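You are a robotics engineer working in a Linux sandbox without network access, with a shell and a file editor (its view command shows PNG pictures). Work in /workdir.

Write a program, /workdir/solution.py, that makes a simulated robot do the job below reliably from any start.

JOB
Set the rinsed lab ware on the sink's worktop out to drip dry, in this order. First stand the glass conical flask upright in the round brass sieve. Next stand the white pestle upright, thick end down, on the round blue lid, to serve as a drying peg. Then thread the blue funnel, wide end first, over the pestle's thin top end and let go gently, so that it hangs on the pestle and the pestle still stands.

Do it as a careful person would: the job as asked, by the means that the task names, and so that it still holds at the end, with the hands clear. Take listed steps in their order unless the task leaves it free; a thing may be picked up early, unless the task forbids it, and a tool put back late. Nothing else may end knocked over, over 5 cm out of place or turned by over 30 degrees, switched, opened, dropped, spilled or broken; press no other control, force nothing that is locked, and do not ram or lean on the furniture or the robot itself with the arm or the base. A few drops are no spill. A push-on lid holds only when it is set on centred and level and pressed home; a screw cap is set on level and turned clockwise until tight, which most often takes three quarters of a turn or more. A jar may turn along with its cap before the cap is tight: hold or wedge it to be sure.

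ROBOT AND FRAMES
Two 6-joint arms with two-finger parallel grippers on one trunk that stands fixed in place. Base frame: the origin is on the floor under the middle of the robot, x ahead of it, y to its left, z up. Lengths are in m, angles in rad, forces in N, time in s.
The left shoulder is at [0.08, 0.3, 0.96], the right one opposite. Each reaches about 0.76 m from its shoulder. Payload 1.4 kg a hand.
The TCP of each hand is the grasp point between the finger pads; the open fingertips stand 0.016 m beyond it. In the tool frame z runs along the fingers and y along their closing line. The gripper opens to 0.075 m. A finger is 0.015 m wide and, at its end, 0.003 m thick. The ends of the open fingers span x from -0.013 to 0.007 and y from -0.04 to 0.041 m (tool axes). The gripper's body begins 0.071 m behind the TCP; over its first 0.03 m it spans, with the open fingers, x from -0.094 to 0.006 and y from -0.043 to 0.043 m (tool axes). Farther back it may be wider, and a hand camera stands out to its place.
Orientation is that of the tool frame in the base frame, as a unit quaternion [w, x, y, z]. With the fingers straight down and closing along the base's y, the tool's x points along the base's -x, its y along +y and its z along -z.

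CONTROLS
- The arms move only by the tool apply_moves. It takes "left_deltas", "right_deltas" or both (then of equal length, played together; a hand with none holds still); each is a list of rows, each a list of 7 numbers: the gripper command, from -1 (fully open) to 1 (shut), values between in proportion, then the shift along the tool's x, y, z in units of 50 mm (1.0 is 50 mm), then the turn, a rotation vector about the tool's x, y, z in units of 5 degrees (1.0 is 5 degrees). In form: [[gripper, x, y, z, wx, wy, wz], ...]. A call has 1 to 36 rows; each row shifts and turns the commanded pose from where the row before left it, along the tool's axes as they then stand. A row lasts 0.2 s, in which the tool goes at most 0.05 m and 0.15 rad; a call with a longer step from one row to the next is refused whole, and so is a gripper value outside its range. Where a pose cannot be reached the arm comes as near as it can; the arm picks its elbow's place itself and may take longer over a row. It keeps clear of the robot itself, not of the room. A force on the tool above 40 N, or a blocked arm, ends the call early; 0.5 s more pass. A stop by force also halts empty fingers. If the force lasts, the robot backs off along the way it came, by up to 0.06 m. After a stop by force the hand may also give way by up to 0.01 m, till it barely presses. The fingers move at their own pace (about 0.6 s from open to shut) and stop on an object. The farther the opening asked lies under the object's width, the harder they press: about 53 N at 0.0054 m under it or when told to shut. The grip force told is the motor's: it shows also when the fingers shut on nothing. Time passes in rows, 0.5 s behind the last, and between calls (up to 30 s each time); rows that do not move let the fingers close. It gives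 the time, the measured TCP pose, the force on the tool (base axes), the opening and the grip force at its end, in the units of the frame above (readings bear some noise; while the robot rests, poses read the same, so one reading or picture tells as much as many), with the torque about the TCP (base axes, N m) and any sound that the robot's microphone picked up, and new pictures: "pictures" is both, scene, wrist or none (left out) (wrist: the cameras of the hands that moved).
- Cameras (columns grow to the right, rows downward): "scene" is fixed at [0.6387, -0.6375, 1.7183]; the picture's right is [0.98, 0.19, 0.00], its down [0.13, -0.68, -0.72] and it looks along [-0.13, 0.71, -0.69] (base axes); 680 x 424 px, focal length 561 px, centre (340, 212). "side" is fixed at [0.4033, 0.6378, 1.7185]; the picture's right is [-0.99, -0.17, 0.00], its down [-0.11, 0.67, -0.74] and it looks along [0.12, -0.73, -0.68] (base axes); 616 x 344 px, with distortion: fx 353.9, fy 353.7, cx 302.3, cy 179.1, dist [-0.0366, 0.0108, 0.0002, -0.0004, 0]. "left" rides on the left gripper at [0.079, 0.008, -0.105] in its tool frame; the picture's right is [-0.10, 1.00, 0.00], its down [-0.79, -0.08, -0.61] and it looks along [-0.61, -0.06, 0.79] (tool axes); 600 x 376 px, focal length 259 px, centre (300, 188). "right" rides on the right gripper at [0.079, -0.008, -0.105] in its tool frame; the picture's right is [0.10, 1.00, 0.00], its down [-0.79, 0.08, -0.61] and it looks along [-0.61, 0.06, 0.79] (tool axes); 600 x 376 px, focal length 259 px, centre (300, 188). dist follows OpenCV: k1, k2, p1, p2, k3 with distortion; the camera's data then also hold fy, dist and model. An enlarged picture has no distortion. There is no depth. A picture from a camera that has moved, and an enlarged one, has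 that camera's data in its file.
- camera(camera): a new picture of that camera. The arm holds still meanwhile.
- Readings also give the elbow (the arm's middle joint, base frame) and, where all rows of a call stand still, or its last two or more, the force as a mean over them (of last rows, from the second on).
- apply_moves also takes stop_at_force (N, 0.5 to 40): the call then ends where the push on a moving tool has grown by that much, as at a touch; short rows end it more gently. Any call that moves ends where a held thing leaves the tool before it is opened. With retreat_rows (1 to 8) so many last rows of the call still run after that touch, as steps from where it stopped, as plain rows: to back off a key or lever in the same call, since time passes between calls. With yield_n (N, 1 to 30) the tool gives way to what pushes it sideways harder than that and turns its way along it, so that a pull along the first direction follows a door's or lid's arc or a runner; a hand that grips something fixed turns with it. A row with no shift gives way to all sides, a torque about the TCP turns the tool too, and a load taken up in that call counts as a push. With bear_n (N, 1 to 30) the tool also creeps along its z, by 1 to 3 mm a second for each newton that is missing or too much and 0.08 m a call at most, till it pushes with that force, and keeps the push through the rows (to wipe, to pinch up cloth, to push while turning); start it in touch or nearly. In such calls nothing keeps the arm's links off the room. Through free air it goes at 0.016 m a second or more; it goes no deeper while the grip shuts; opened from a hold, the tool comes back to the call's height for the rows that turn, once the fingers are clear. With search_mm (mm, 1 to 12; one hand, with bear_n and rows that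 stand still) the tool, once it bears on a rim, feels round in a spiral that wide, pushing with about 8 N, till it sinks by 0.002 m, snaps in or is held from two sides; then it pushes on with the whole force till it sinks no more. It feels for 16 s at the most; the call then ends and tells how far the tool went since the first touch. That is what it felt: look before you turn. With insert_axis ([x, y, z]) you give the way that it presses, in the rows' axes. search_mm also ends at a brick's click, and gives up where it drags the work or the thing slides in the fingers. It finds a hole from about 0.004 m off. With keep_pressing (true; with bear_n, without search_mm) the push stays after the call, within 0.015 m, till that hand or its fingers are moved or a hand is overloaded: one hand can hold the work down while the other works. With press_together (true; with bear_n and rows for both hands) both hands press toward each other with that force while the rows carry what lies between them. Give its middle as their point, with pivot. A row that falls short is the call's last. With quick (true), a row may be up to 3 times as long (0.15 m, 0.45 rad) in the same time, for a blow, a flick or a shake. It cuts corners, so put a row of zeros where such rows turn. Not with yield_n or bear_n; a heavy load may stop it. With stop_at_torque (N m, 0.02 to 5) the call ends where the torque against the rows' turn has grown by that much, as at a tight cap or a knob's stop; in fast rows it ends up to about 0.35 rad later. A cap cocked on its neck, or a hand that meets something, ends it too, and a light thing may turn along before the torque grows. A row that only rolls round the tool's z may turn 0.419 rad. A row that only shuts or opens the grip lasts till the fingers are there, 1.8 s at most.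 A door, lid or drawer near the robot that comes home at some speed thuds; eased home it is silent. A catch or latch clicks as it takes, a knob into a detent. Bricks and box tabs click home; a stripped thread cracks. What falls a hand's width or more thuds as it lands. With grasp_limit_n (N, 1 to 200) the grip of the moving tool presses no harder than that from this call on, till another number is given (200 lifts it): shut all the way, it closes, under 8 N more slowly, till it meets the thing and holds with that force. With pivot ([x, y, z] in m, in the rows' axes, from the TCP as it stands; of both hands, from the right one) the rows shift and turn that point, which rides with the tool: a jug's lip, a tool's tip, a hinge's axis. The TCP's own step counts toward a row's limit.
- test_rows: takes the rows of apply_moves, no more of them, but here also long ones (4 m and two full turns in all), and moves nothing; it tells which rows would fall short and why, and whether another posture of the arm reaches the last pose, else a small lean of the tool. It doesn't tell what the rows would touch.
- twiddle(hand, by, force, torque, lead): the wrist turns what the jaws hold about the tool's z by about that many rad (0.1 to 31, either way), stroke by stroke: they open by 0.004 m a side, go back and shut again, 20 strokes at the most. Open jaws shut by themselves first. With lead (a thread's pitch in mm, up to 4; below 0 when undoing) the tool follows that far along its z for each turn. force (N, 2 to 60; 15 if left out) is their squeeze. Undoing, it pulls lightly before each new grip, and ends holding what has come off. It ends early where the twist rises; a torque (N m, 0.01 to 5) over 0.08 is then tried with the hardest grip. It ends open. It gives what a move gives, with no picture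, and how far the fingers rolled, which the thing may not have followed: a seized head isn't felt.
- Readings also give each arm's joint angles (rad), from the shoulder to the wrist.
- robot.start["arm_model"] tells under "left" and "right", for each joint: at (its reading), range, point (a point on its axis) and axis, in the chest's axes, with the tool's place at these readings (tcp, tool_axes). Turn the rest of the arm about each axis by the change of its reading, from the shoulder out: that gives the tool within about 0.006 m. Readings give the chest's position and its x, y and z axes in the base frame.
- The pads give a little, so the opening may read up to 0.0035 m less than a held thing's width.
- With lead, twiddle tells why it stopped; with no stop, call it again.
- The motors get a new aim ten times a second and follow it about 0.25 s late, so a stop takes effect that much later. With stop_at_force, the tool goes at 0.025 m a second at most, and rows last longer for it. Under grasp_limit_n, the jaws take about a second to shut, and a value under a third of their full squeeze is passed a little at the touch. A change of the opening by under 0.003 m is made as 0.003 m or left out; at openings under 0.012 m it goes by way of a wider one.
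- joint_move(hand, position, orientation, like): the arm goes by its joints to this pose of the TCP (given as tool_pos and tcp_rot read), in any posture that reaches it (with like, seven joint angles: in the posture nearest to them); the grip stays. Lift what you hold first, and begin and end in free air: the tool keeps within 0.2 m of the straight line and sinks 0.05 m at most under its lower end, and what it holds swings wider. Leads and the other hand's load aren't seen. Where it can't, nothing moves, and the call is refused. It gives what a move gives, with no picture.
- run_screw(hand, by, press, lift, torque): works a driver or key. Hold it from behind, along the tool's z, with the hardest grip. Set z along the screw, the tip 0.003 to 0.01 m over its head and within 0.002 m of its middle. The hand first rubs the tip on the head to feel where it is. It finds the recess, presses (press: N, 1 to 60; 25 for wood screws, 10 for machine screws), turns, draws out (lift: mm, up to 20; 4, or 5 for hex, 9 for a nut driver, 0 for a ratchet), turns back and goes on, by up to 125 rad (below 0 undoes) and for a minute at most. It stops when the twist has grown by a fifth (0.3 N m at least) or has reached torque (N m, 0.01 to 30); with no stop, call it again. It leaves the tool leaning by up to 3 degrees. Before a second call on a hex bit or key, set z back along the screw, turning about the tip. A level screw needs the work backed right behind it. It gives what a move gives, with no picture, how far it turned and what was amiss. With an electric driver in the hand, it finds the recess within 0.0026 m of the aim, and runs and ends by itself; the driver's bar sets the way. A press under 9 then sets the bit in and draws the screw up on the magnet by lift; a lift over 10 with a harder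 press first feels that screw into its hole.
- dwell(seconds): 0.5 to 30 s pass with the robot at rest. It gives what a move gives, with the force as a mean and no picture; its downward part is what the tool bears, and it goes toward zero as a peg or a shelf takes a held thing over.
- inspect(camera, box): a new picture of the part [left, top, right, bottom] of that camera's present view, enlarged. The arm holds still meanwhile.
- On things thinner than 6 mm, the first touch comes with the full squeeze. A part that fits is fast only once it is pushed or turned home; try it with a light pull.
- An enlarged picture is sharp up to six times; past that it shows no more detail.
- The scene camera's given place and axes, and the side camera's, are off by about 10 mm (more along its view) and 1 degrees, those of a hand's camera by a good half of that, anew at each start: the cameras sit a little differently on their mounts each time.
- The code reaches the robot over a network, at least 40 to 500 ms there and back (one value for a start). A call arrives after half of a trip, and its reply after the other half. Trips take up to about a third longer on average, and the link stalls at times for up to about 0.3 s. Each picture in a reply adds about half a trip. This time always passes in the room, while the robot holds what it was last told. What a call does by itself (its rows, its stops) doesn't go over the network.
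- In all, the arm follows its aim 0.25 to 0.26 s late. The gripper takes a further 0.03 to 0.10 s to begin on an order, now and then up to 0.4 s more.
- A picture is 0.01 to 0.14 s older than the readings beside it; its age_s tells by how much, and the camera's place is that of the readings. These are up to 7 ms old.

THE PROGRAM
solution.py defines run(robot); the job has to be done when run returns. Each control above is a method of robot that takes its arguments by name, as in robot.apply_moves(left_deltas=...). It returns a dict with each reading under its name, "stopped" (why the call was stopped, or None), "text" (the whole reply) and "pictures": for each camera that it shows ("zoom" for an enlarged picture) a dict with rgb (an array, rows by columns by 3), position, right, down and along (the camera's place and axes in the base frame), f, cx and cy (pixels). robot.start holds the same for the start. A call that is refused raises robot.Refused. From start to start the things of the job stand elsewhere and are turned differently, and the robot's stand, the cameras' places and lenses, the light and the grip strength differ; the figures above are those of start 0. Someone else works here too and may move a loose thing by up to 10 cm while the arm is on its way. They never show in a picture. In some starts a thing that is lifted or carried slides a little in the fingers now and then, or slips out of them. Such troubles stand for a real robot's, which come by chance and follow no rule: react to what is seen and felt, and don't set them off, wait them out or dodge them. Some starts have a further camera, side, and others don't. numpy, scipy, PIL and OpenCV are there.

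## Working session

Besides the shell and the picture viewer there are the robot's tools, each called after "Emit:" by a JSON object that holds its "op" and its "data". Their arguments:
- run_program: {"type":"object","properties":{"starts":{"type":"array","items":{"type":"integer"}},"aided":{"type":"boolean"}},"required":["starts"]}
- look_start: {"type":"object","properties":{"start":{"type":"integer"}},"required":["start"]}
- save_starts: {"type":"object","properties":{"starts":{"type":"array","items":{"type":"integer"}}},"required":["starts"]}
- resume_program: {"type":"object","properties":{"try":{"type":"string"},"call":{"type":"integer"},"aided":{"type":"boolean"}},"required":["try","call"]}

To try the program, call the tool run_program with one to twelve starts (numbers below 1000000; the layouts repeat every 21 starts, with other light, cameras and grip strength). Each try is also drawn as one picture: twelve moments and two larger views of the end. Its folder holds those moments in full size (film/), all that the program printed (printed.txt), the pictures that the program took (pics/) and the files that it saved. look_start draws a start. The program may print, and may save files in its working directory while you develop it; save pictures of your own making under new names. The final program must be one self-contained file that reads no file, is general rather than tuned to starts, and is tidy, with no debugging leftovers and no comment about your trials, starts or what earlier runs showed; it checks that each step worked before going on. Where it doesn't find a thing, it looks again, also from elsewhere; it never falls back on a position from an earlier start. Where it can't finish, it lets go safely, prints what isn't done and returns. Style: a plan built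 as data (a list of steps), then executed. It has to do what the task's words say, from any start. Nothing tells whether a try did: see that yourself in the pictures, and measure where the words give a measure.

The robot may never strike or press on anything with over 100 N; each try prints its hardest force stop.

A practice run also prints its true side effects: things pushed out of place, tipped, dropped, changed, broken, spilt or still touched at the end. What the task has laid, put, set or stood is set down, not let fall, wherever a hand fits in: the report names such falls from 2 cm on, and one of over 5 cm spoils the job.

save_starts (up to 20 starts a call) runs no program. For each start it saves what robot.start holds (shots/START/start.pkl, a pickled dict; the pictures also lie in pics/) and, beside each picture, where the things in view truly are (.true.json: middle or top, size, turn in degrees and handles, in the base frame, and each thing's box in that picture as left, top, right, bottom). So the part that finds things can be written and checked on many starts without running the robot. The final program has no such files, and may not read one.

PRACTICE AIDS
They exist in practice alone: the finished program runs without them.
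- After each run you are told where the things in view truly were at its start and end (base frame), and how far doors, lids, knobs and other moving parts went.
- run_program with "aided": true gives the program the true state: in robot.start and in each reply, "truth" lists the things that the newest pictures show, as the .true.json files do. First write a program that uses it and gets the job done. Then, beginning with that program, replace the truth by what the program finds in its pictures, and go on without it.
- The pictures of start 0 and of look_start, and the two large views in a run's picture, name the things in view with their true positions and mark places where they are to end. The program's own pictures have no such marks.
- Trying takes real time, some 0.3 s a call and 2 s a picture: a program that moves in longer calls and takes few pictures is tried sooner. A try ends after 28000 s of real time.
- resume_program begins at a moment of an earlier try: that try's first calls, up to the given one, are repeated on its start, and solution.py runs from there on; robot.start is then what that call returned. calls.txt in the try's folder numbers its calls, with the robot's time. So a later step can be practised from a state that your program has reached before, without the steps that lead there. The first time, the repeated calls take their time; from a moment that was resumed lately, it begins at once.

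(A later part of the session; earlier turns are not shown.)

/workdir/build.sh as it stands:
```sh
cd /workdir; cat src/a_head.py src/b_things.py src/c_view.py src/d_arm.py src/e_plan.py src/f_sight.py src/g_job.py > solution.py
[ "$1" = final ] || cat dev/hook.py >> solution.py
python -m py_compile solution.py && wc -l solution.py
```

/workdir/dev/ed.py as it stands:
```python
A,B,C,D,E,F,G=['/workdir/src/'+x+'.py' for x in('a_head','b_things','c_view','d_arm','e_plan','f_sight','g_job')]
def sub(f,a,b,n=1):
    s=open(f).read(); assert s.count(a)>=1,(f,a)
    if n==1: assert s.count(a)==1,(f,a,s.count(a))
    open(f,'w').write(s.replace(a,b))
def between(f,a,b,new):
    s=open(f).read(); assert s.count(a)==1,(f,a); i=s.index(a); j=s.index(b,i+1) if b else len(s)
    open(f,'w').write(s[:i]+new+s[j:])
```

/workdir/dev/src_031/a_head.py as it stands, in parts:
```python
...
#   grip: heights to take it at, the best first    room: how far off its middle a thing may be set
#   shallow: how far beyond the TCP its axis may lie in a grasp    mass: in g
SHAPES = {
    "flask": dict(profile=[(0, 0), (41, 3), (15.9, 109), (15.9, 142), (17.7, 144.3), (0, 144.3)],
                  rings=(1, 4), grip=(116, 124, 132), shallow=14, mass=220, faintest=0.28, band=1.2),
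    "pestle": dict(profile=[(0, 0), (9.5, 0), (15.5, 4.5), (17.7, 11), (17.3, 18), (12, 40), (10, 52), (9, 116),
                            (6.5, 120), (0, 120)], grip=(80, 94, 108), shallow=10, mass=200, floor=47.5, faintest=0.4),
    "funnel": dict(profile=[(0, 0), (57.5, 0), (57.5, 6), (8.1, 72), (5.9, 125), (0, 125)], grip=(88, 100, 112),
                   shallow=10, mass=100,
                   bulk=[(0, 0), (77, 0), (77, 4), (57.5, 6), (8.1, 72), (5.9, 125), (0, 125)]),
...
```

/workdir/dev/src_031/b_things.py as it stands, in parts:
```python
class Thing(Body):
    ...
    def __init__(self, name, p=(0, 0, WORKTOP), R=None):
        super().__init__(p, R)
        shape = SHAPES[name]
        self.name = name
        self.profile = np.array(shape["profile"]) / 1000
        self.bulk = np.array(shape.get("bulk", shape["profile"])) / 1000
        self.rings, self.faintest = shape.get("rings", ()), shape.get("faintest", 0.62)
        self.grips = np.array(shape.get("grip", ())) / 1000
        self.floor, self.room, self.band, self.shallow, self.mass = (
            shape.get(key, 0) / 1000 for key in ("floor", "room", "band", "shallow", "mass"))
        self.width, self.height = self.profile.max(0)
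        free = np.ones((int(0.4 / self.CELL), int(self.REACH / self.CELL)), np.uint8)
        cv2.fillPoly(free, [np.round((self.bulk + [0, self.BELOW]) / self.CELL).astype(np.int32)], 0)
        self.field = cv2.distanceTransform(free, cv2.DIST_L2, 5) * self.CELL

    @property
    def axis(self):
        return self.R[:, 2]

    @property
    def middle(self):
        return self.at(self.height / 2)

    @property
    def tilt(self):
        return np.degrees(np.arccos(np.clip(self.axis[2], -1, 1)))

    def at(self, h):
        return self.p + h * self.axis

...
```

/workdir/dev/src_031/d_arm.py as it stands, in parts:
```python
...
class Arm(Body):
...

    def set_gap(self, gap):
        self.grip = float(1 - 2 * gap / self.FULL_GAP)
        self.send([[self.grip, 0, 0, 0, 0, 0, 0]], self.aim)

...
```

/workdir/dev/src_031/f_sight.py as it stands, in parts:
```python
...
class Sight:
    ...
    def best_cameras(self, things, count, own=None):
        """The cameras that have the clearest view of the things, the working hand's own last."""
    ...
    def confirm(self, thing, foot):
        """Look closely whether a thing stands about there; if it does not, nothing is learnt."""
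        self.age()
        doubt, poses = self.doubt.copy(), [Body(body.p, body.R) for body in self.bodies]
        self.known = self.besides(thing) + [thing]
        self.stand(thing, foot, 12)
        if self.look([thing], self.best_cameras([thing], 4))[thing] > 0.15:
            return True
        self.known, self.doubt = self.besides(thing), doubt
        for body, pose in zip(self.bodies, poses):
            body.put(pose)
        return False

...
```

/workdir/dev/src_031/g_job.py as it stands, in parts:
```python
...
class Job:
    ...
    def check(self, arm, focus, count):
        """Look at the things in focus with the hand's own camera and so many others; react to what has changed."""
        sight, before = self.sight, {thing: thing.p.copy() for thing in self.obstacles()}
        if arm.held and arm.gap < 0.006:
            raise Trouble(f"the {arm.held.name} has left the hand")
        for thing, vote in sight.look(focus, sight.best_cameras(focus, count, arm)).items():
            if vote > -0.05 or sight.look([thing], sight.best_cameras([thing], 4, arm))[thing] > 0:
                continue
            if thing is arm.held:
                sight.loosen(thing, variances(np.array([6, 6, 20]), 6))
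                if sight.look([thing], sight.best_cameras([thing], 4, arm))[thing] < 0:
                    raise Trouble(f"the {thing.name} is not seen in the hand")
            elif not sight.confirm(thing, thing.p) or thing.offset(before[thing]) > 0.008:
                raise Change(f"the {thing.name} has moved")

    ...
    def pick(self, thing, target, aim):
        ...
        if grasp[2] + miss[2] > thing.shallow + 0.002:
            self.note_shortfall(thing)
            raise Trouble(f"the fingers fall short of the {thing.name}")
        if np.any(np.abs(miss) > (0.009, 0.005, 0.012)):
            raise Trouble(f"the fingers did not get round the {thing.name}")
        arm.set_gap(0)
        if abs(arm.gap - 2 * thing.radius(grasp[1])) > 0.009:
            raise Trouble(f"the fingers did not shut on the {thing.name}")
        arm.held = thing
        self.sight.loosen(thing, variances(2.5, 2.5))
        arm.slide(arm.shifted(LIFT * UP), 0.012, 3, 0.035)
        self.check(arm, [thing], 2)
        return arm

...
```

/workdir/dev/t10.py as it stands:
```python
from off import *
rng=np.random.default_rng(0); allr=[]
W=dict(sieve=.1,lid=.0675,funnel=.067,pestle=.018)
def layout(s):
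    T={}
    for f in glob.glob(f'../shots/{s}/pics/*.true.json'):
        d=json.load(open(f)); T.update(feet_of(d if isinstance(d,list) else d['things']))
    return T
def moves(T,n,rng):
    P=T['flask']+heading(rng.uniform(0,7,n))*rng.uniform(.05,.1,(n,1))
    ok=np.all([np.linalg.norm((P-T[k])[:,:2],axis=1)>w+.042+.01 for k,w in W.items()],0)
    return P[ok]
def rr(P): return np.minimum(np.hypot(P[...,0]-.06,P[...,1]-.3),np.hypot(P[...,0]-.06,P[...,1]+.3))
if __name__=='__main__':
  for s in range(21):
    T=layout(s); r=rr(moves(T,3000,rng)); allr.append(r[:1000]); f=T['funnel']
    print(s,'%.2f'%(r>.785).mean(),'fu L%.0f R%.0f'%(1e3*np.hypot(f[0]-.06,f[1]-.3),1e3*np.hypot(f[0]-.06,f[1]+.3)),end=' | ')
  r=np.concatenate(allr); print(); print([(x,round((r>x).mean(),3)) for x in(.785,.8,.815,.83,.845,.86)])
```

```bash
cd /workdir/dev; python - <<'E'
from ed import *
sub(F,"self.best_cameras([thing], 4))[thing] > 0.15:","self.best_cameras([thing], 4))[thing] > 0.25:")
sub(A,"""#   shallow: how far beyond the TCP its axis may lie in a grasp    mass: in g
""","""#   shallow: how far beyond the TCP its axis may lie in a grasp    mass: in g
#   squeeze: how far under its width the fingers are told to close
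""")
sub(A,"rings=(1, 4), grip=(116, 124, 132), shallow=14, mass=220, faintest=0.28, band=1.2),","rings=(1, 4), grip=(116, 124, 132), shallow=14, squeeze=3.5, mass=220, faintest=0.28, band=1.2),")
sub(A,"(6.5, 120), (0, 120)], grip=(80, 94, 108), shallow=10, mass=200, floor=47.5, faintest=0.4),","(6.5, 120), (0, 120)],\n                   grip=(80, 94, 108), shallow=10, squeeze=4, mass=200, floor=47.5, faintest=0.4),")
sub(A,"shallow=10, mass=100,","shallow=10, squeeze=20, mass=100,")
sub(B,"""        self.floor, self.room, self.band, self.shallow, self.mass = (
            shape.get(key, 0) / 1000 for key in ("floor", "room", "band", "shallow", "mass"))""","""        self.floor, self.room, self.band, self.shallow, self.squeeze, self.mass = (
            shape.get(key, 0) / 1000 for key in ("floor", "room", "band", "shallow", "squeeze", "mass"))""") if 'self.shallow, self.mass' in open(B).read() else sub(A,"""        self.floor, self.room, self.band, self.shallow, self.mass = (
            shape.get(key, 0) / 1000 for key in ("floor", "room", "band", "shallow", "mass"))""","""        self.floor, self.room, self.band, self.shallow, self.squeeze, self.mass = (
            shape.get(key, 0) / 1000 for key in ("floor", "room", "band", "shallow", "squeeze", "mass"))""")
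sub(D,"""    def set_gap(self, gap):
""","""    @property
    def emptied(self):
        \"\"\"Whether the fingers, which held something, have closed as far as they were told to.\"\"\"
        return bool(self.held) and self.gap < max(0.006, (1 - self.grip) / 2 * self.FULL_GAP + 0.0007)

    def set_gap(self, gap):
""")
sub(G,"""        if arm.held and arm.gap < 0.006:
            raise""","""        if arm.emptied:
            raise""")
sub(G,"""            if arm.held and arm.gap < 0.006:
""","""            if arm.emptied:
""")
sub(G,"""        arm.held = thing
""","""        arm.set_gap(max(arm.gap - thing.squeeze, 0))
        arm.held = thing
""")
E
cd ..; sh build.sh; awk 'length>120' src/*.py; grep -n "set_gap" dev/h3.py
```

```text
1445 solution.py
22:    def set_gap(a,g): a.gap=g or 2*min(J.things.values(),key=lambda t:np.linalg.norm(t.at(.11)-a.p)+9*bool(t.room)).radius(a.p[2]-WORKTOP); a.grip=1 if g==0 else 1-2*g/.075
23:    Arm.set_gap=set_gap
```

Emit:
{"op": "run_program", "data": {"starts": [45,52,62,68,81,2,9,14,23,30,37,93], "aided": true}}

```text
start 45: the program ran to its end; ended at 330 s after 259 calls; force stops 0; side effects: none; picture: runs/038_start45/film.png
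truly, at the start (base frame, m): conical flask middle [0.773, 0.102, 0.982], turned 68.0 degrees; test sieve middle [0.572, 0.192, 0.937], turned -95.0 degrees; porcelain pestle middle [0.731, -0.077, 0.97], turned -95.0 degrees; quicklime tub lid middle [0.593, -0.03, 0.916], turned -180.0 degrees; funnel middle [0.568, -0.208, 0.972], turned 44.0 degrees
truly, at the end (base frame, m): conical flask middle [0.542, 0.196, 0.994], turned 39.0 degrees; test sieve middle [0.572, 0.192, 0.937], turned -95.0 degrees; porcelain pestle middle [0.595, -0.029, 0.974], turned -91.0 degrees; quicklime tub lid middle [0.594, -0.029, 0.916], turned 180.0 degrees; funnel middle [0.599, -0.02, 1.026], turned 69.0 degrees
truly, parts that move: lime remover bottle trigger turns from 0 (shut) to 20 (open) degrees: -0 at the start, -0 to -0 on the way, -0 at the end

start 52: the program ran to its end; ended at 227 s after 263 calls; force stops 0; side effects: none; picture: runs/038_start52/film.png
truly, at the start (base frame, m): conical flask middle [0.831, 0.216, 0.982], turned 99.0 degrees; test sieve middle [0.721, 0.396, 0.937], turned 135.0 degrees; porcelain pestle middle [0.747, 0.096, 0.97], turned 139.0 degrees; quicklime tub lid middle [0.561, 0.25, 0.916], turned -128.0 degrees; funnel middle [0.512, 0.034, 0.972], turned 123.0 degrees; lime remover bottle middle [0.736, -0.128, 1.045], turned 135.0 degrees; cupboard door middle [0.493, 0.3, 0.515], turned to 0.0 degrees (shut 0.0, open 94.0)
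truly, at the end (base frame, m): conical flask middle [0.707, 0.397, 0.994], turned 114.0 degrees; test sieve middle [0.721, 0.396, 0.937], turned 135.0 degrees; porcelain pestle middle [0.563, 0.251, 0.974], turned 151.0 degrees; quicklime tub lid middle [0.563, 0.248, 0.916], turned -128.0 degrees; funnel middle [0.554, 0.256, 1.025], turned 152.0 degrees
truly, parts that move: cupboard door turns from 0 (shut) to 94 (open) degrees: 0 at the start, 0 to 0 on the way, 0 at the end; lime remover bottle trigger turns from 0 (shut) to 20 (open) degrees: -0 at the start, -0 to -0 on the way, -0 at the end; tap lever turns from 0 (shut) to 40 (open) degrees: -0 at the start, -0 to -0 on the way, -0 at the end; tap spout turns from 0 (shut) to 60 (open) degrees: 0 at the start, 0 to 0 on the way, 0 at the end

start 62: the program ran to its end; ended at 378 s after 414 calls; force stops 0; side effects: none; picture: runs/038_start62/film.png
truly, at the start (base frame, m): conical flask middle [0.805, 0.15, 0.982], turned 113.0 degrees; test sieve middle [0.749, 0.352, 0.937], turned -127.0 degrees; porcelain pestle middle [0.517, -0.054, 0.97], turned -177.0 degrees; quicklime tub lid middle [0.546, 0.256, 0.916], turned 131.0 degrees; funnel middle [0.448, 0.058, 0.972], turned -23.0 degrees; lime remover bottle middle [0.682, -0.181, 1.045], turned 135.0 degrees; lime remover bottle trigger middle [0.708, -0.207, 1.135], turned to -0.0 degrees (shut 0.0, open 20.0); cupboard door middle [0.493, 0.3, 0.515], turned to 0.0 degrees (shut 0.0, open 94.0)
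truly, at the end (base frame, m): conical flask middle [0.721, 0.352, 0.994], turned 135.0 degrees; test sieve middle [0.749, 0.352, 0.937], turned -127.0 degrees; porcelain pestle middle [0.546, 0.256, 0.974], turned -162.0 degrees; quicklime tub lid middle [0.545, 0.256, 0.916], turned 131.0 degrees; funnel middle [0.556, 0.257, 1.026], turned 8.0 degrees
truly, parts that move: lime remover bottle trigger turns from 0 (shut) to 20 (open) degrees: -0 at the start, -0 to -0 on the way, -0 at the end; cupboard door turns from 0 (shut) to 94 (open) degrees: 0 at the start, 0 to 0 on the way, 0 at the end; tap lever turns from 0 (shut) to 40 (open) degrees: -0 at the start, -0 to -0 on the way, -0 at the end
the flask has moved

start 68: the program ran to its end; ended at 300 s after 294 calls; force stops 0; side effects: none; picture: runs/038_start68/film.png
truly, at the start (base frame, m): conical flask middle [0.807, 0.125, 0.982], turned -48.0 degrees; test sieve middle [0.618, 0.28, 0.937], turned 2.0 degrees; porcelain pestle middle [0.792, -0.116, 0.97], turned 104.0 degrees; quicklime tub lid middle [0.628, 0.081, 0.916], turned 178.0 degrees; funnel middle [0.604, -0.086, 0.972], turned -171.0 degrees
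truly, at the end (base frame, m): conical flask middle [0.591, 0.281, 0.994], turned -47.0 degrees; test sieve middle [0.618, 0.28, 0.937], turned 2.0 degrees; porcelain pestle middle [0.628, 0.08, 0.974], turned 128.0 degrees; quicklime tub lid middle [0.628, 0.081, 0.916], turned 178.0 degrees; funnel middle [0.619, 0.076, 1.026], turned -157.0 degrees
truly, parts that move: lime remover bottle trigger turns from 0 (shut) to 20 (open) degrees: -0 at the start, -0 to -0 on the way, -0 at the end
the flask has left the hand

start 81: the program ran to its end; ended at 342 s after 275 calls; force stops 0; side effects: none; picture: runs/038_start81/film.png
truly, at the start (base frame, m): conical flask middle [0.752, 0.172, 0.982], turned 172.0 degrees; test sieve middle [0.512, 0.207, 0.935], turned -88.0 degrees; porcelain pestle middle [0.747, -0.075, 0.97], turned -135.0 degrees; quicklime tub lid middle [0.539, 0.02, 0.916], turned -180.0 degrees; funnel middle [0.516, -0.155, 0.972], turned 172.0 degrees
truly, at the end (base frame, m): conical flask middle [0.5, 0.21, 0.992], turned -156.0 degrees; test sieve middle [0.512, 0.207, 0.935], turned -88.0 degrees; porcelain pestle middle [0.541, 0.021, 0.974], turned -100.0 degrees; quicklime tub lid middle [0.539, 0.02, 0.916], turned 180.0 degrees; funnel middle [0.531, 0.019, 1.025], turned -171.0 degrees
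truly, parts that move: tap lever turns from 0 (shut) to 40 (open) degrees: -0 at the start, -0 to -0 on the way, -0 at the end; tap spout turns from 0 (shut) to 60 (open) degrees: 0 at the start, 0 to 0 on the way, 0 at the end; lime remover bottle trigger turns from 0 (shut) to 20 (open) degrees: -0 at the start, -0 to -0 on the way, -0 at the end

start 2: the program ran to its end; ended at 207 s after 252 calls; force stops 0; side effects: none; picture: runs/038_start2/film.png
truly, at the start (base frame, m): conical flask middle [0.742, 0.029, 0.982], turned -90.0 degrees; test sieve middle [0.697, 0.371, 0.935], turned 61.0 degrees; porcelain pestle middle [0.474, 0.012, 0.97], turned -159.0 degrees; quicklime tub lid middle [0.544, 0.219, 0.916], turned 135.0 degrees; funnel middle [0.4, 0.132, 0.972], turned 144.0 degrees; lime remover bottle middle [0.686, -0.177, 1.045], turned 135.0 degrees; lime remover bottle trigger middle [0.712, -0.203, 1.135], turned to -0.0 degrees (shut 0.0, open 20.0); cupboard door middle [0.493, 0.3, 0.515], turned to 0.0 degrees (shut 0.0, open 94.0)
truly, at the end (base frame, m): conical flask middle [0.683, 0.37, 0.992], turned -52.0 degrees; test sieve middle [0.697, 0.371, 0.935], turned 61.0 degrees; porcelain pestle middle [0.546, 0.219, 0.974], turned -155.0 degrees; quicklime tub lid middle [0.545, 0.219, 0.916], turned 135.0 degrees; funnel middle [0.536, 0.223, 1.025], turned 162.0 degrees
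truly, parts that move: lime remover bottle trigger turns from 0 (shut) to 20 (open) degrees: -0 at the start, -0 to -0 on the way, -0 at the end; cupboard door turns from 0 (shut) to 94 (open) degrees: 0 at the start, 0 to 0 on the way, 0 at the end

start 9: the program ran to its end; ended at 310 s after 333 calls; force stops 0; side effects: none; picture: runs/038_start9/film.png
truly, at the start (base frame, m): conical flask middle [0.789, -0.137, 0.982], turned -117.0 degrees; test sieve middle [0.757, 0.141, 0.935], turned -53.0 degrees; porcelain pestle middle [0.646, -0.233, 0.97], turned -64.0 degrees; quicklime tub lid middle [0.606, -0.002, 0.916], turned 135.0 degrees; funnel middle [0.464, -0.084, 0.972], turned -59.0 degrees; lime remover bottle middle [0.748, -0.398, 1.045], turned 135.0 degrees
truly, at the end (base frame, m): conical flask middle [0.744, 0.144, 0.992], turned -88.0 degrees; test sieve middle [0.757, 0.141, 0.935], turned -53.0 degrees; porcelain pestle middle [0.607, -0.001, 0.974], turned -21.0 degrees; quicklime tub lid middle [0.608, -0.002, 0.916], turned 135.0 degrees; funnel middle [0.612, -0.01, 1.026], turned -60.0 degrees
truly, parts that move: lime remover bottle trigger turns from 0 (shut) to 20 (open) degrees: -0 at the start, -0 to -0 on the way, -0 at the end

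start 14: the program ran to its end; ended at 218 s after 248 calls; force stops 0; side effects: none; picture: runs/038_start14/film.png
truly, at the start (base frame, m): conical flask middle [0.61, 0.085, 0.982], turned 22.0 degrees; test sieve middle [0.702, 0.377, 0.935], turned 12.0 degrees; porcelain pestle middle [0.542, -0.017, 0.97], turned 153.0 degrees; quicklime tub lid middle [0.521, 0.234, 0.916], turned 34.0 degrees; funnel middle [0.41, 0.099, 0.972], turned 135.0 degrees; lime remover bottle middle [0.672, -0.191, 1.045], turned 135.0 degrees; lime remover bottle trigger middle [0.698, -0.217, 1.135], turned to -0.0 degrees (shut 0.0, open 20.0); cupboard door middle [0.493, 0.3, 0.515], turned to 0.0 degrees (shut 0.0, open 94.0)
truly, at the end (base frame, m): conical flask middle [0.702, 0.378, 0.992], turned 51.0 degrees; test sieve middle [0.702, 0.377, 0.935], turned 12.0 degrees; porcelain pestle middle [0.521, 0.234, 0.974], turned 159.0 degrees; quicklime tub lid middle [0.522, 0.234, 0.916], turned 34.0 degrees; funnel middle [0.512, 0.238, 1.025], turned 157.0 degrees
truly, parts that move: lime remover bottle trigger turns from 0 (shut) to 20 (open) degrees: -0 at the start, -0 to -0 on the way, -0 at the end; cupboard door turns from 0 (shut) to 94 (open) degrees: 0 at the start, 0 to 0 on the way, 0 at the end

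start 23: the program ran to its end; ended at 236 s after 275 calls; force stops 0; side effects: none; picture: runs/038_start23/film.png
truly, at the start (base frame, m): conical flask middle [0.742, 0.029, 0.982], turned -90.0 degrees; test sieve middle [0.697, 0.371, 0.935], turned 61.0 degrees; porcelain pestle middle [0.474, 0.012, 0.97], turned -159.0 degrees; quicklime tub lid middle [0.544, 0.219, 0.916], turned 135.0 degrees; funnel middle [0.4, 0.132, 0.972], turned 144.0 degrees; lime remover bottle middle [0.686, -0.177, 1.045], turned 135.0 degrees; lime remover bottle trigger middle [0.712, -0.203, 1.135], turned to -0.0 degrees (shut 0.0, open 20.0); cupboard door middle [0.493, 0.3, 0.515], turned to 0.0 degrees (shut 0.0, open 94.0)
truly, at the end (base frame, m): conical flask middle [0.683, 0.369, 0.992], turned -52.0 degrees; test sieve middle [0.697, 0.371, 0.935], turned 61.0 degrees; porcelain pestle middle [0.547, 0.219, 0.974], turned -153.0 degrees; quicklime tub lid middle [0.546, 0.22, 0.916], turned 135.0 degrees; funnel middle [0.538, 0.222, 1.025], turned 161.0 degrees
truly, parts that move: lime remover bottle trigger turns from 0 (shut) to 20 (open) degrees: -0 at the start, -0 to -0 on the way, -0 at the end; cupboard door turns from 0 (shut) to 94 (open) degrees: 0 at the start, 0 to 0 on the way, 0 at the end

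start 30: the program ran to its end; ended at 356 s after 333 calls; force stops 0; side effects: none; picture: runs/038_start30/film.png
truly, at the start (base frame, m): conical flask middle [0.789, -0.137, 0.982], turned -117.0 degrees; test sieve middle [0.757, 0.141, 0.935], turned -53.0 degrees; porcelain pestle middle [0.646, -0.233, 0.97], turned -64.0 degrees; quicklime tub lid middle [0.606, -0.002, 0.916], turned 135.0 degrees; funnel middle [0.464, -0.084, 0.972], turned -59.0 degrees; lime remover bottle middle [0.748, -0.398, 1.045], turned 135.0 degrees
truly, at the end (base frame, m): conical flask middle [0.746, 0.147, 0.992], turned -88.0 degrees; test sieve middle [0.757, 0.141, 0.935], turned -53.0 degrees; porcelain pestle middle [0.608, -0.001, 0.974], turned -18.0 degrees; quicklime tub lid middle [0.607, -0.001, 0.916], turned 135.0 degrees; funnel middle [0.613, -0.01, 1.025], turned -60.0 degrees
truly, parts that move: lime remover bottle trigger turns from 0 (shut) to 20 (open) degrees: -0 at the start, -0 to -0 on the way, -0 at the end

start 37: the program ran to its end; ended at 227 s after 284 calls; force stops 0; side effects: none; picture: runs/038_start37/film.png
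truly, at the start (base frame, m): conical flask middle [0.694, 0.032, 0.982], turned -10.0 degrees; test sieve middle [0.519, 0.1, 0.935], turned -180.0 degrees; porcelain pestle middle [0.653, -0.19, 0.97], turned 78.0 degrees; quicklime tub lid middle [0.519, -0.08, 0.916], turned -180.0 degrees; funnel middle [0.503, -0.277, 0.972], turned 20.0 degrees
truly, at the end (base frame, m): conical flask middle [0.521, 0.098, 0.992], turned -5.0 degrees; test sieve middle [0.519, 0.1, 0.935], turned 180.0 degrees; porcelain pestle middle [0.521, -0.079, 0.974], turned 102.0 degrees; quicklime tub lid middle [0.52, -0.08, 0.916], turned -180.0 degrees; funnel middle [0.528, -0.072, 1.026], turned 43.0 degrees
truly, parts that move: lime remover bottle trigger turns from 0 (shut) to 20 (open) degrees: -0 at the start, -0 to -0 on the way, -0 at the end
the left arm stopped: stopped in row 6 (left hand): the held thing left the tool; the commanded pose is now the measured one

start 93: the program ran to its end; ended at 426 s after 387 calls; force stops 0; side effects: none; picture: runs/038_start93/film.png
truly, at the start (base frame, m): conical flask middle [0.789, -0.137, 0.982], turned -117.0 degrees; test sieve middle [0.757, 0.141, 0.935], turned -53.0 degrees; porcelain pestle middle [0.646, -0.233, 0.97], turned -64.0 degrees; quicklime tub lid middle [0.606, -0.002, 0.916], turned 135.0 degrees; funnel middle [0.464, -0.084, 0.972], turned -59.0 degrees; lime remover bottle middle [0.748, -0.398, 1.045], turned 135.0 degrees
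truly, at the end (base frame, m): conical flask middle [0.742, 0.144, 0.992], turned -95.0 degrees; test sieve middle [0.757, 0.141, 0.935], turned -53.0 degrees; porcelain pestle middle [0.605, -0.004, 0.974], turned -21.0 degrees; quicklime tub lid middle [0.606, -0.002, 0.916], turned 135.0 degrees; funnel middle [0.61, -0.012, 1.026], turned -60.0 degrees
truly, parts that move: lime remover bottle trigger turns from 0 (shut) to 20 (open) degrees: -0 at the start, -0 to -0 on the way, -0 at the end
the right arm stopped: stopped in row 11 (right hand): the held thing left the tool; the commanded pose is now the measured one
```

```bash
cd /workdir; python dev/sum.py '038*'; python - <<'E'
import glob,pickle,numpy as np
for d in sorted(glob.glob('/workdir/runs/038*')):
    L=pickle.load(open(d+'/log.pkl','rb')); o=[]
    cur=None
    for n,k,r in L['calls']:
        if n!='apply_moves': continue
        s='left' if 'left_deltas' in k else 'right'
        g=k[s+'_deltas'][0][0]; asked=(1-g)/2*75
        gap=r[s+'_finger_gap']*1e3; F=r[s+'_grasp_force']
        if 5<asked<34 and F>1:
            if cur is None or cur[0]!=asked: cur=[asked,[],[]]; o.append(cur)
            cur[1].append(gap-asked); cur[2].append(F)
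    print(d[-8:],' | '.join('%.0f: %.1f-%.1f %.0f-%.0fN'%(a,min(g),max(g),min(f),max(f)) for a,g,f in o))
E
```

```text
== 038_start14
30 flask left r0.593 pitch20 [116. -2.] yaw0 | 248 END sim 216 real 590 cpu 45 pics 157
== 038_start2
30 flask left r0.736 pitch4 [116. 3.3] yaw-10 | 252 END sim 205 real 567 cpu 46 pics 160
== 038_start23
30 confirm pestle False [476. 18. 910.] true [474. 12. 970.] | 34 confirm pestle False [656. -142. 910.] true [474. 12. 970.] | 38 confirm pestle False [864. -146. 910.] true [474. 12. 970.] | 46 flask left r0.733 pitch4 [116. 3.3] yaw-10 | 275 END sim 234 real 641 cpu 49 pics 175
== 038_start30
30 flask right r0.751 pitch0 [124. 3.3] yaw0 | 63 PLACE flask None gap36.0 [-0.6 125.1 3.8] cost31 | 99 flask left r0.708 pitch8 [124. -2.] yaw0 | 178 TRUE MOVE flask [3. 0. -5.] tilt 0 to [746. 147. 992.] hands [42, 595] | 240 TRUE MOVE lid [4. 2. 0.] tilt 0 to [610. 0. 916.] hands [456, 104] | 333 END sim 354 real 840 cpu 78 pics 201
== 038_start37
30 flask left r0.688 pitch20 [116. -2.] yaw0 | 68 STOP held@6 None | 68 TROUBLE the left arm stopped: held@6 | 79 flask left r0.670 pitch20 [116. -2.] yaw0 | 284 END sim 226 real 652 cpu 49 pics 177
== 038_start45
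30 flask left r0.746 pitch14 [116. 14.] yaw0 | 259 END sim 327 real 727 cpu 45 pics 159
== 038_start52
30 flask left r0.773 pitch-4 [124. 14.] yaw0 | 263 END sim 225 real 602 cpu 44 pics 164
== 038_start62
30 flask left r0.764 pitch0 [124. 8.7] yaw0 | 41 TRUE MOVE flask [57. -18. 0.] tilt 0 to [862. 132. 982.] hands [215, 657] | 42 TRUE MOVE flask [4. -2. 0.] tilt 0 to [866. 130. 982.] hands [198, 698] | 43 TRUE MOVE flask [26. -7. 0.] tilt 0 to [892. 123. 982.] hands [202, 701] | 51 confirm flask False [806.5 141.3 909.8] true [892. 123. 982.] | 51 TROUBLE the flask has moved | 114 TRUE MOVE flask [-4. -12. 0.] tilt 0 to [887. 110. 982.] hands [87, 711] | 116 TRUE MOVE flask [-17. -19. -1.] tilt 0 to [870. 90. 982.] hands [89, 702] | 118 TRUE MOVE flask [-15. -14. -1.] tilt 0 to [854. 74. 982.] hands [96, 677] | 119 TRUE MOVE flask [-22. -18. 0.] tilt 0 to [832. 56. 982.] hands [107, 659] | 120 TRUE MOVE flask [-24. -13. 1.] tilt 0 to [808. 43. 983.] hands [110, 632] | 121 TRUE MOVE flask [-26. -11. 0.] tilt 0 to [782. 32. 983.] hands [110, 606] | 129 PLACE funnel None gap15.2 [48.8 109. -3.3] cost25 | 167 flask left r0.771 pitch-4 [124. 8.7] yaw0 | 414 END sim 377 real 986 cpu 73 pics 248
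== 038_start68
30 flask left r0.773 pitch-8 [132. 8.7] yaw10 | 60 TROUBLE the flask has left the hand | 71 flask left r0.770 pitch-8 [132. 3.3] yaw10 | 294 END sim 298 real 694 cpu 49 pics 181
== 038_start81
30 flask left r0.708 pitch4 [124. 3.3] yaw-32 | 275 END sim 339 real 718 cpu 45 pics 164
== 038_start9
30 flask right r0.749 pitch-4 [132. 3.3] yaw0 | 67 PLACE flask None gap36.4 [-4.4 134.2 2.9] cost31 | 103 flask left r0.707 pitch8 [116. -2.] yaw0 | 333 END sim 309 real 798 cpu 75 pics 203
== 038_start93
30 flask right r0.748 pitch0 [124. 3.3] yaw0 | 59 STOP held@11 None | 59 TROUBLE the right arm stopped: held@11 | 70 flask right r0.745 pitch-4 [132. -2.] yaw0 | 94 PLACE flask None gap36.7 [-3.5 130.9 -1.3] cost31 | 135 flask left r0.707 pitch8 [124. -2.] yaw0 | 387 END sim 424 real 932 cpu 98 pics 227
_start14 31: 3.7-3.7 32-33N | 14: 4.2-4.2 32-34N
8_start2 32: 3.8-3.8 32-33N | 14: 4.0-4.0 52-53N
_start23 32: 3.5-3.5 27-29N | 14: 4.0-4.4 32-33N
_start30 32: 3.8-3.8 35-37N | 31: 3.5-3.5 29-30N | 14: 2.7-4.4 24-36N
_start37 31: 3.7-3.9 22-23N | 31: 3.7-3.7 22-23N | 14: 4.4-4.4 27-28N
_start45 32: 3.7-3.7 26-26N | 14: 3.5-4.2 22-26N
_start52 31: 3.6-3.6 36-37N | 13: 4.1-4.1 36-38N
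_start62 33: 3.9-3.9 31-31N | 14: 2.1-4.0 19-50N
_start68 32: 3.8-3.8 26-26N | 32: 3.6-3.7 25-26N | 13: 4.0-4.1 30-31N
_start81 32: 3.5-3.5 29-31N | 13: 4.0-4.0 34-36N
8_start9 33: 3.7-3.7 30-31N | 32: 3.7-3.7 30-31N | 14: 4.2-4.2 36-36N
_start93 33: 3.8-3.8 26-26N | 33: 3.5-3.8 23-25N | 33: 3.5-3.8 24-25N | 14: 4.0-4.0 30-31N
```

```bash
cd /workdir; sh build.sh final; grep -n "truth\|open(\|pickle\|DEV" solution.py; cp solution.py dev/final_039.py
```

```text
1349 solution.py
```

Emit:
{"op": "run_program", "data": {"starts": [100,101,102,103,104,105,106,107,108,109,110,111]}}

```text
start 100: the program ran to its end; ended at 312 s after 257 calls; force stops 0; side effects: none; picture: runs/039_start100/film.png
truly, at the start (base frame, m): conical flask middle [0.694, 0.032, 0.982], turned -10.0 degrees; test sieve middle [0.519, 0.1, 0.935], turned -180.0 degrees; porcelain pestle middle [0.653, -0.19, 0.97], turned 78.0 degrees; quicklime tub lid middle [0.519, -0.08, 0.916], turned -180.0 degrees; funnel middle [0.503, -0.277, 0.972], turned 20.0 degrees
truly, at the end (base frame, m): conical flask middle [0.522, 0.099, 0.992], turned -10.0 degrees; test sieve middle [0.519, 0.1, 0.935], turned 180.0 degrees; porcelain pestle middle [0.519, -0.078, 0.974], turned 103.0 degrees; quicklime tub lid middle [0.519, -0.08, 0.916], turned 180.0 degrees; funnel middle [0.527, -0.071, 1.026], turned 44.0 degrees
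truly, parts that move: lime remover bottle trigger turns from 0 (shut) to 20 (open) degrees: -0 at the start, -0 to -0 on the way, -0 at the end

start 101: the program ran to its end; ended at 331 s after 361 calls; force stops 0; side effects: none; picture: runs/039_start101/film.png
truly, at the start (base frame, m): conical flask middle [0.781, -0.223, 0.982], turned 44.0 degrees; test sieve middle [0.755, 0.053, 0.937], turned 40.0 degrees; porcelain pestle middle [0.554, -0.248, 0.97], turned 54.0 degrees; quicklime tub lid middle [0.586, -0.063, 0.916], turned 135.0 degrees; funnel middle [0.437, -0.172, 0.972], turned -92.0 degrees
truly, at the end (base frame, m): conical flask middle [0.729, 0.038, 0.994], turned 68.0 degrees; test sieve middle [0.755, 0.053, 0.937], turned 40.0 degrees; porcelain pestle middle [0.594, -0.06, 0.974], turned 52.0 degrees; quicklime tub lid middle [0.589, -0.061, 0.916], turned 135.0 degrees; funnel middle [0.594, -0.07, 1.026], turned -87.0 degrees
truly, parts that move: lime remover bottle trigger turns from 0 (shut) to 20 (open) degrees: -0 at the start, -0 to -0 on the way, -0 at the end
the flask has moved
the pestle has slid in the fingers
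the lid has moved

start 102: the program ran to its end; ended at 212 s after 259 calls; force stops 0; side effects: none; picture: runs/039_start102/film.png
truly, at the start (base frame, m): conical flask middle [0.752, 0.172, 0.982], turned 172.0 degrees; test sieve middle [0.512, 0.207, 0.935], turned -88.0 degrees; porcelain pestle middle [0.747, -0.075, 0.97], turned -135.0 degrees; quicklime tub lid middle [0.539, 0.02, 0.916], turned -180.0 degrees; funnel middle [0.516, -0.155, 0.972], turned 172.0 degrees
truly, at the end (base frame, m): conical flask middle [0.498, 0.211, 0.992], turned -157.0 degrees; test sieve middle [0.512, 0.207, 0.935], turned -88.0 degrees; porcelain pestle middle [0.539, 0.02, 0.974], turned -101.0 degrees; quicklime tub lid middle [0.539, 0.02, 0.916], turned 180.0 degrees; funnel middle [0.529, 0.018, 1.025], turned -170.0 degrees
truly, parts that move: tap lever turns from 0 (shut) to 40 (open) degrees: -0 at the start, -0 to -0 on the way, -0 at the end; tap spout turns from 0 (shut) to 60 (open) degrees: 0 at the start, 0 to 0 on the way, 0 at the end; lime remover bottle trigger turns from 0 (shut) to 20 (open) degrees: -0 at the start, -0 to -0 on the way, -0 at the end

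start 103: the program ran to its end; ended at 618 s after 531 calls; force stops 0; side effects: none; picture: runs/039_start103/film.png
truly, at the start (base frame, m): conical flask middle [0.784, 0.025, 0.982], turned 75.0 degrees; test sieve middle [0.57, 0.193, 0.937], turned -97.0 degrees; porcelain pestle middle [0.777, -0.129, 0.97], turned -123.0 degrees; quicklime tub lid middle [0.573, -0.03, 0.916], turned -180.0 degrees; funnel middle [0.661, -0.227, 0.972], turned -172.0 degrees
truly, at the end (base frame, m): conical flask middle [0.557, 0.199, 0.994], turned 87.0 degrees; test sieve middle [0.57, 0.193, 0.937], turned -97.0 degrees; porcelain pestle middle [0.575, -0.032, 0.974], turned -84.0 degrees; quicklime tub lid middle [0.574, -0.031, 0.916], turned 180.0 degrees; funnel middle [0.566, -0.037, 1.025], turned -151.0 degrees
truly, parts that move: lime remover bottle trigger turns from 0 (shut) to 20 (open) degrees: -0 at the start, -0 to -0 on the way, -0 at the end
the fingers fall short of the flask
the left arm stopped: stopped in row 11 (left hand): the held thing left the tool; the commanded pose is now the measured one
the right arm stopped: stopped in row 5 (right hand): the held thing left the tool; the commanded pose is now the measured one
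the pestle hangs by its very top: taking it anew

start 104: the program ran to its end; ended at 227 s after 261 calls; force stops 0; side effects: none; picture: runs/039_start104/film.png
truly, at the start (base frame, m): conical flask middle [0.805, 0.15, 0.982], turned 113.0 degrees; test sieve middle [0.749, 0.352, 0.937], turned -127.0 degrees; porcelain pestle middle [0.517, -0.054, 0.97], turned -177.0 degrees; quicklime tub lid middle [0.546, 0.256, 0.916], turned 131.0 degrees; funnel middle [0.448, 0.058, 0.972], turned -23.0 degrees; lime remover bottle middle [0.682, -0.181, 1.045], turned 135.0 degrees; lime remover bottle trigger middle [0.708, -0.207, 1.135], turned to -0.0 degrees (shut 0.0, open 20.0); cupboard door middle [0.493, 0.3, 0.515], turned to 0.0 degrees (shut 0.0, open 94.0)
truly, at the end (base frame, m): conical flask middle [0.735, 0.352, 0.994], turned 129.0 degrees; test sieve middle [0.749, 0.352, 0.937], turned -127.0 degrees; porcelain pestle middle [0.548, 0.255, 0.974], turned -166.0 degrees; quicklime tub lid middle [0.547, 0.256, 0.916], turned 131.0 degrees; funnel middle [0.558, 0.256, 1.026], turned 4.0 degrees
truly, parts that move: lime remover bottle trigger turns from 0 (shut) to 20 (open) degrees: -0 at the start, -0 to -0 on the way, -0 at the end; cupboard door turns from 0 (shut) to 94 (open) degrees: 0 at the start, 0 to 0 on the way, 0 at the end; tap lever turns from 0 (shut) to 40 (open) degrees: -0 at the start, -0 to -0 on the way, -0 at the end

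start 105: the program ran to its end; ended at 570 s after 567 calls; force stops 0; side effects: none; picture: runs/039_start105/film.png
truly, at the start (base frame, m): conical flask middle [0.734, 0.037, 0.982], turned 56.0 degrees; test sieve middle [0.552, 0.2, 0.935], turned -180.0 degrees; porcelain pestle middle [0.714, -0.201, 0.97], turned -6.0 degrees; quicklime tub lid middle [0.5, 0.006, 0.916], turned 175.0 degrees; funnel middle [0.666, -0.101, 0.972], turned -5.0 degrees
truly, at the end (base frame, m): conical flask middle [0.542, 0.19, 0.992], turned 117.0 degrees; test sieve middle [0.552, 0.2, 0.935], turned 180.0 degrees; porcelain pestle middle [0.501, 0.007, 0.974], turned 25.0 degrees; quicklime tub lid middle [0.5, 0.006, 0.916], turned 175.0 degrees; funnel middle [0.51, 0.011, 1.026], turned 19.0 degrees
truly, parts that move: lime remover bottle trigger turns from 0 (shut) to 20 (open) degrees: -0 at the start, -0 to -0 on the way, -0 at the end
the flask has moved
the fingers did not get round the flask
the fingers fall short of the flask

start 106: the program ran to its end; ended at 319 s after 291 calls; force stops 0; side effects: none; picture: runs/039_start106/film.png
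truly, at the start (base frame, m): conical flask middle [0.773, 0.002, 0.982], turned -46.0 degrees; test sieve middle [0.628, 0.234, 0.937], turned -96.0 degrees; porcelain pestle middle [0.636, -0.119, 0.97], turned 56.0 degrees; quicklime tub lid middle [0.515, 0.021, 0.916], turned 174.0 degrees; funnel middle [0.508, -0.172, 0.972], turned -73.0 degrees
truly, at the end (base frame, m): conical flask middle [0.615, 0.236, 0.994], turned -29.0 degrees; test sieve middle [0.628, 0.234, 0.937], turned -96.0 degrees; porcelain pestle middle [0.516, 0.021, 0.974], turned 105.0 degrees; quicklime tub lid middle [0.515, 0.021, 0.916], turned 174.0 degrees; funnel middle [0.522, 0.013, 1.026], turned -54.0 degrees
truly, parts that move: lime remover bottle trigger turns from 0 (shut) to 20 (open) degrees: -0 at the start, -0 to -0 on the way, -0 at the end

start 107: the program ran to its end; ended at 388 s after 534 calls; force stops 0; side effects: pestle tipped; pestle was dropped, not set down; picture: runs/039_start107/film.png
truly, at the start (base frame, m): conical flask middle [0.742, 0.029, 0.982], turned -90.0 degrees; test sieve middle [0.697, 0.371, 0.935], turned 61.0 degrees; porcelain pestle middle [0.474, 0.012, 0.97], turned -159.0 degrees; quicklime tub lid middle [0.544, 0.219, 0.916], turned 135.0 degrees; funnel middle [0.4, 0.132, 0.972], turned 144.0 degrees; lime remover bottle middle [0.686, -0.177, 1.045], turned 135.0 degrees; lime remover bottle trigger middle [0.712, -0.203, 1.135], turned to -0.0 degrees (shut 0.0, open 20.0); cupboard door middle [0.493, 0.3, 0.515], turned to 0.0 degrees (shut 0.0, open 94.0)
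truly, at the end (base frame, m): conical flask middle [0.682, 0.371, 0.992], turned -51.0 degrees; test sieve middle [0.697, 0.371, 0.935], turned 61.0 degrees; porcelain pestle middle [0.552, 0.02, 0.924], turned -102.0 degrees; quicklime tub lid middle [0.544, 0.219, 0.916], turned 135.0 degrees; funnel middle [0.4, 0.132, 0.972], turned 144.0 degrees
truly, parts that move: lime remover bottle trigger turns from 0 (shut) to 20 (open) degrees: -0 at the start, -0 to -0 on the way, -0 at the end; cupboard door turns from 0 (shut) to 94 (open) degrees: 0 at the start, 0 to 0 on the way, 0 at the end
the pestle has slid in the fingers
the left arm stopped: stopped in row 6 (left hand): the held thing left the tool; the commanded pose is now the measured one
not found standing: pestle
not found standing: pestle
not found standing: pestle
not found standing: pestle
Not done: stand the pestle upright on the lid
Not done: hang the funnel on the pestle

start 108: the program ran to its end; ended at 296 s after 255 calls; force stops 0; side effects: none; picture: runs/039_start108/film.png
truly, at the start (base frame, m): conical flask middle [0.773, 0.102, 0.982], turned 68.0 degrees; test sieve middle [0.572, 0.192, 0.937], turned -95.0 degrees; porcelain pestle middle [0.731, -0.077, 0.97], turned -95.0 degrees; quicklime tub lid middle [0.593, -0.03, 0.916], turned -180.0 degrees; funnel middle [0.568, -0.208, 0.972], turned 44.0 degrees
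truly, at the end (base frame, m): conical flask middle [0.542, 0.196, 0.994], turned 36.0 degrees; test sieve middle [0.572, 0.192, 0.937], turned -95.0 degrees; porcelain pestle middle [0.597, -0.028, 0.974], turned -86.0 degrees; quicklime tub lid middle [0.595, -0.029, 0.916], turned 180.0 degrees; funnel middle [0.601, -0.019, 1.026], turned 67.0 degrees
truly, parts that move: lime remover bottle trigger turns from 0 (shut) to 20 (open) degrees: -0 at the start, -0 to -0 on the way, -0 at the end

start 109: the program ran to its end; ended at 389 s after 317 calls; force stops 0; side effects: none; picture: runs/039_start109/film.png
truly, at the start (base frame, m): conical flask middle [0.752, -0.21, 0.982], turned 36.0 degrees; test sieve middle [0.734, 0.115, 0.935], turned 135.0 degrees; porcelain pestle middle [0.673, -0.175, 0.97], turned -132.0 degrees; quicklime tub lid middle [0.607, -0.013, 0.916], turned 135.0 degrees; funnel middle [0.526, -0.2, 0.972], turned -163.0 degrees; lime remover bottle middle [0.748, -0.409, 1.045], turned 135.0 degrees
truly, at the end (base frame, m): conical flask middle [0.72, 0.118, 0.992], turned 38.0 degrees; test sieve middle [0.734, 0.115, 0.935], turned 135.0 degrees; porcelain pestle middle [0.607, -0.014, 0.974], turned -136.0 degrees; quicklime tub lid middle [0.608, -0.012, 0.916], turned 135.0 degrees; funnel middle [0.6, -0.02, 1.025], turned -141.0 degrees
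truly, parts that move: lime remover bottle trigger turns from 0 (shut) to 20 (open) degrees: -0 at the start, -0 to -0 on the way, -0 at the end

start 110: the program ran to its end; ended at 236 s after 263 calls; force stops 0; side effects: none; picture: runs/039_start110/film.png
truly, at the start (base frame, m): conical flask middle [0.807, 0.125, 0.982], turned -48.0 degrees; test sieve middle [0.618, 0.28, 0.937], turned 2.0 degrees; porcelain pestle middle [0.792, -0.116, 0.97], turned 104.0 degrees; quicklime tub lid middle [0.628, 0.081, 0.916], turned 178.0 degrees; funnel middle [0.604, -0.086, 0.972], turned -171.0 degrees
truly, at the end (base frame, m): conical flask middle [0.59, 0.281, 0.994], turned -47.0 degrees; test sieve middle [0.618, 0.28, 0.937], turned 2.0 degrees; porcelain pestle middle [0.628, 0.081, 0.974], turned 122.0 degrees; quicklime tub lid middle [0.628, 0.081, 0.916], turned 178.0 degrees; funnel middle [0.619, 0.077, 1.026], turned -157.0 degrees
truly, parts that move: lime remover bottle trigger turns from 0 (shut) to 20 (open) degrees: -0 at the start, -0 to -0 on the way, -0 at the end

start 111: the program ran to its end; ended at 215 s after 266 calls; force stops 0; side effects: none; picture: runs/039_start111/film.png
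truly, at the start (base frame, m): conical flask middle [0.747, -0.075, 0.982], turned 46.0 degrees; test sieve middle [0.697, 0.131, 0.937], turned 53.0 degrees; porcelain pestle middle [0.561, -0.272, 0.97], turned -47.0 degrees; quicklime tub lid middle [0.545, -0.022, 0.916], turned 135.0 degrees; funnel middle [0.433, -0.131, 0.972], turned -62.0 degrees; lime remover bottle middle [0.686, -0.418, 1.045], turned 135.0 degrees
truly, at the end (base frame, m): conical flask middle [0.671, 0.113, 0.994], turned 63.0 degrees; test sieve middle [0.697, 0.131, 0.937], turned 53.0 degrees; porcelain pestle middle [0.547, -0.015, 0.974], turned -37.0 degrees; quicklime tub lid middle [0.546, -0.022, 0.916], turned 135.0 degrees; funnel middle [0.552, -0.024, 1.026], turned -57.0 degrees
truly, parts that move: lime remover bottle trigger turns from 0 (shut) to 20 (open) degrees: -0 at the start, -0 to -0 on the way, -0 at the end
```

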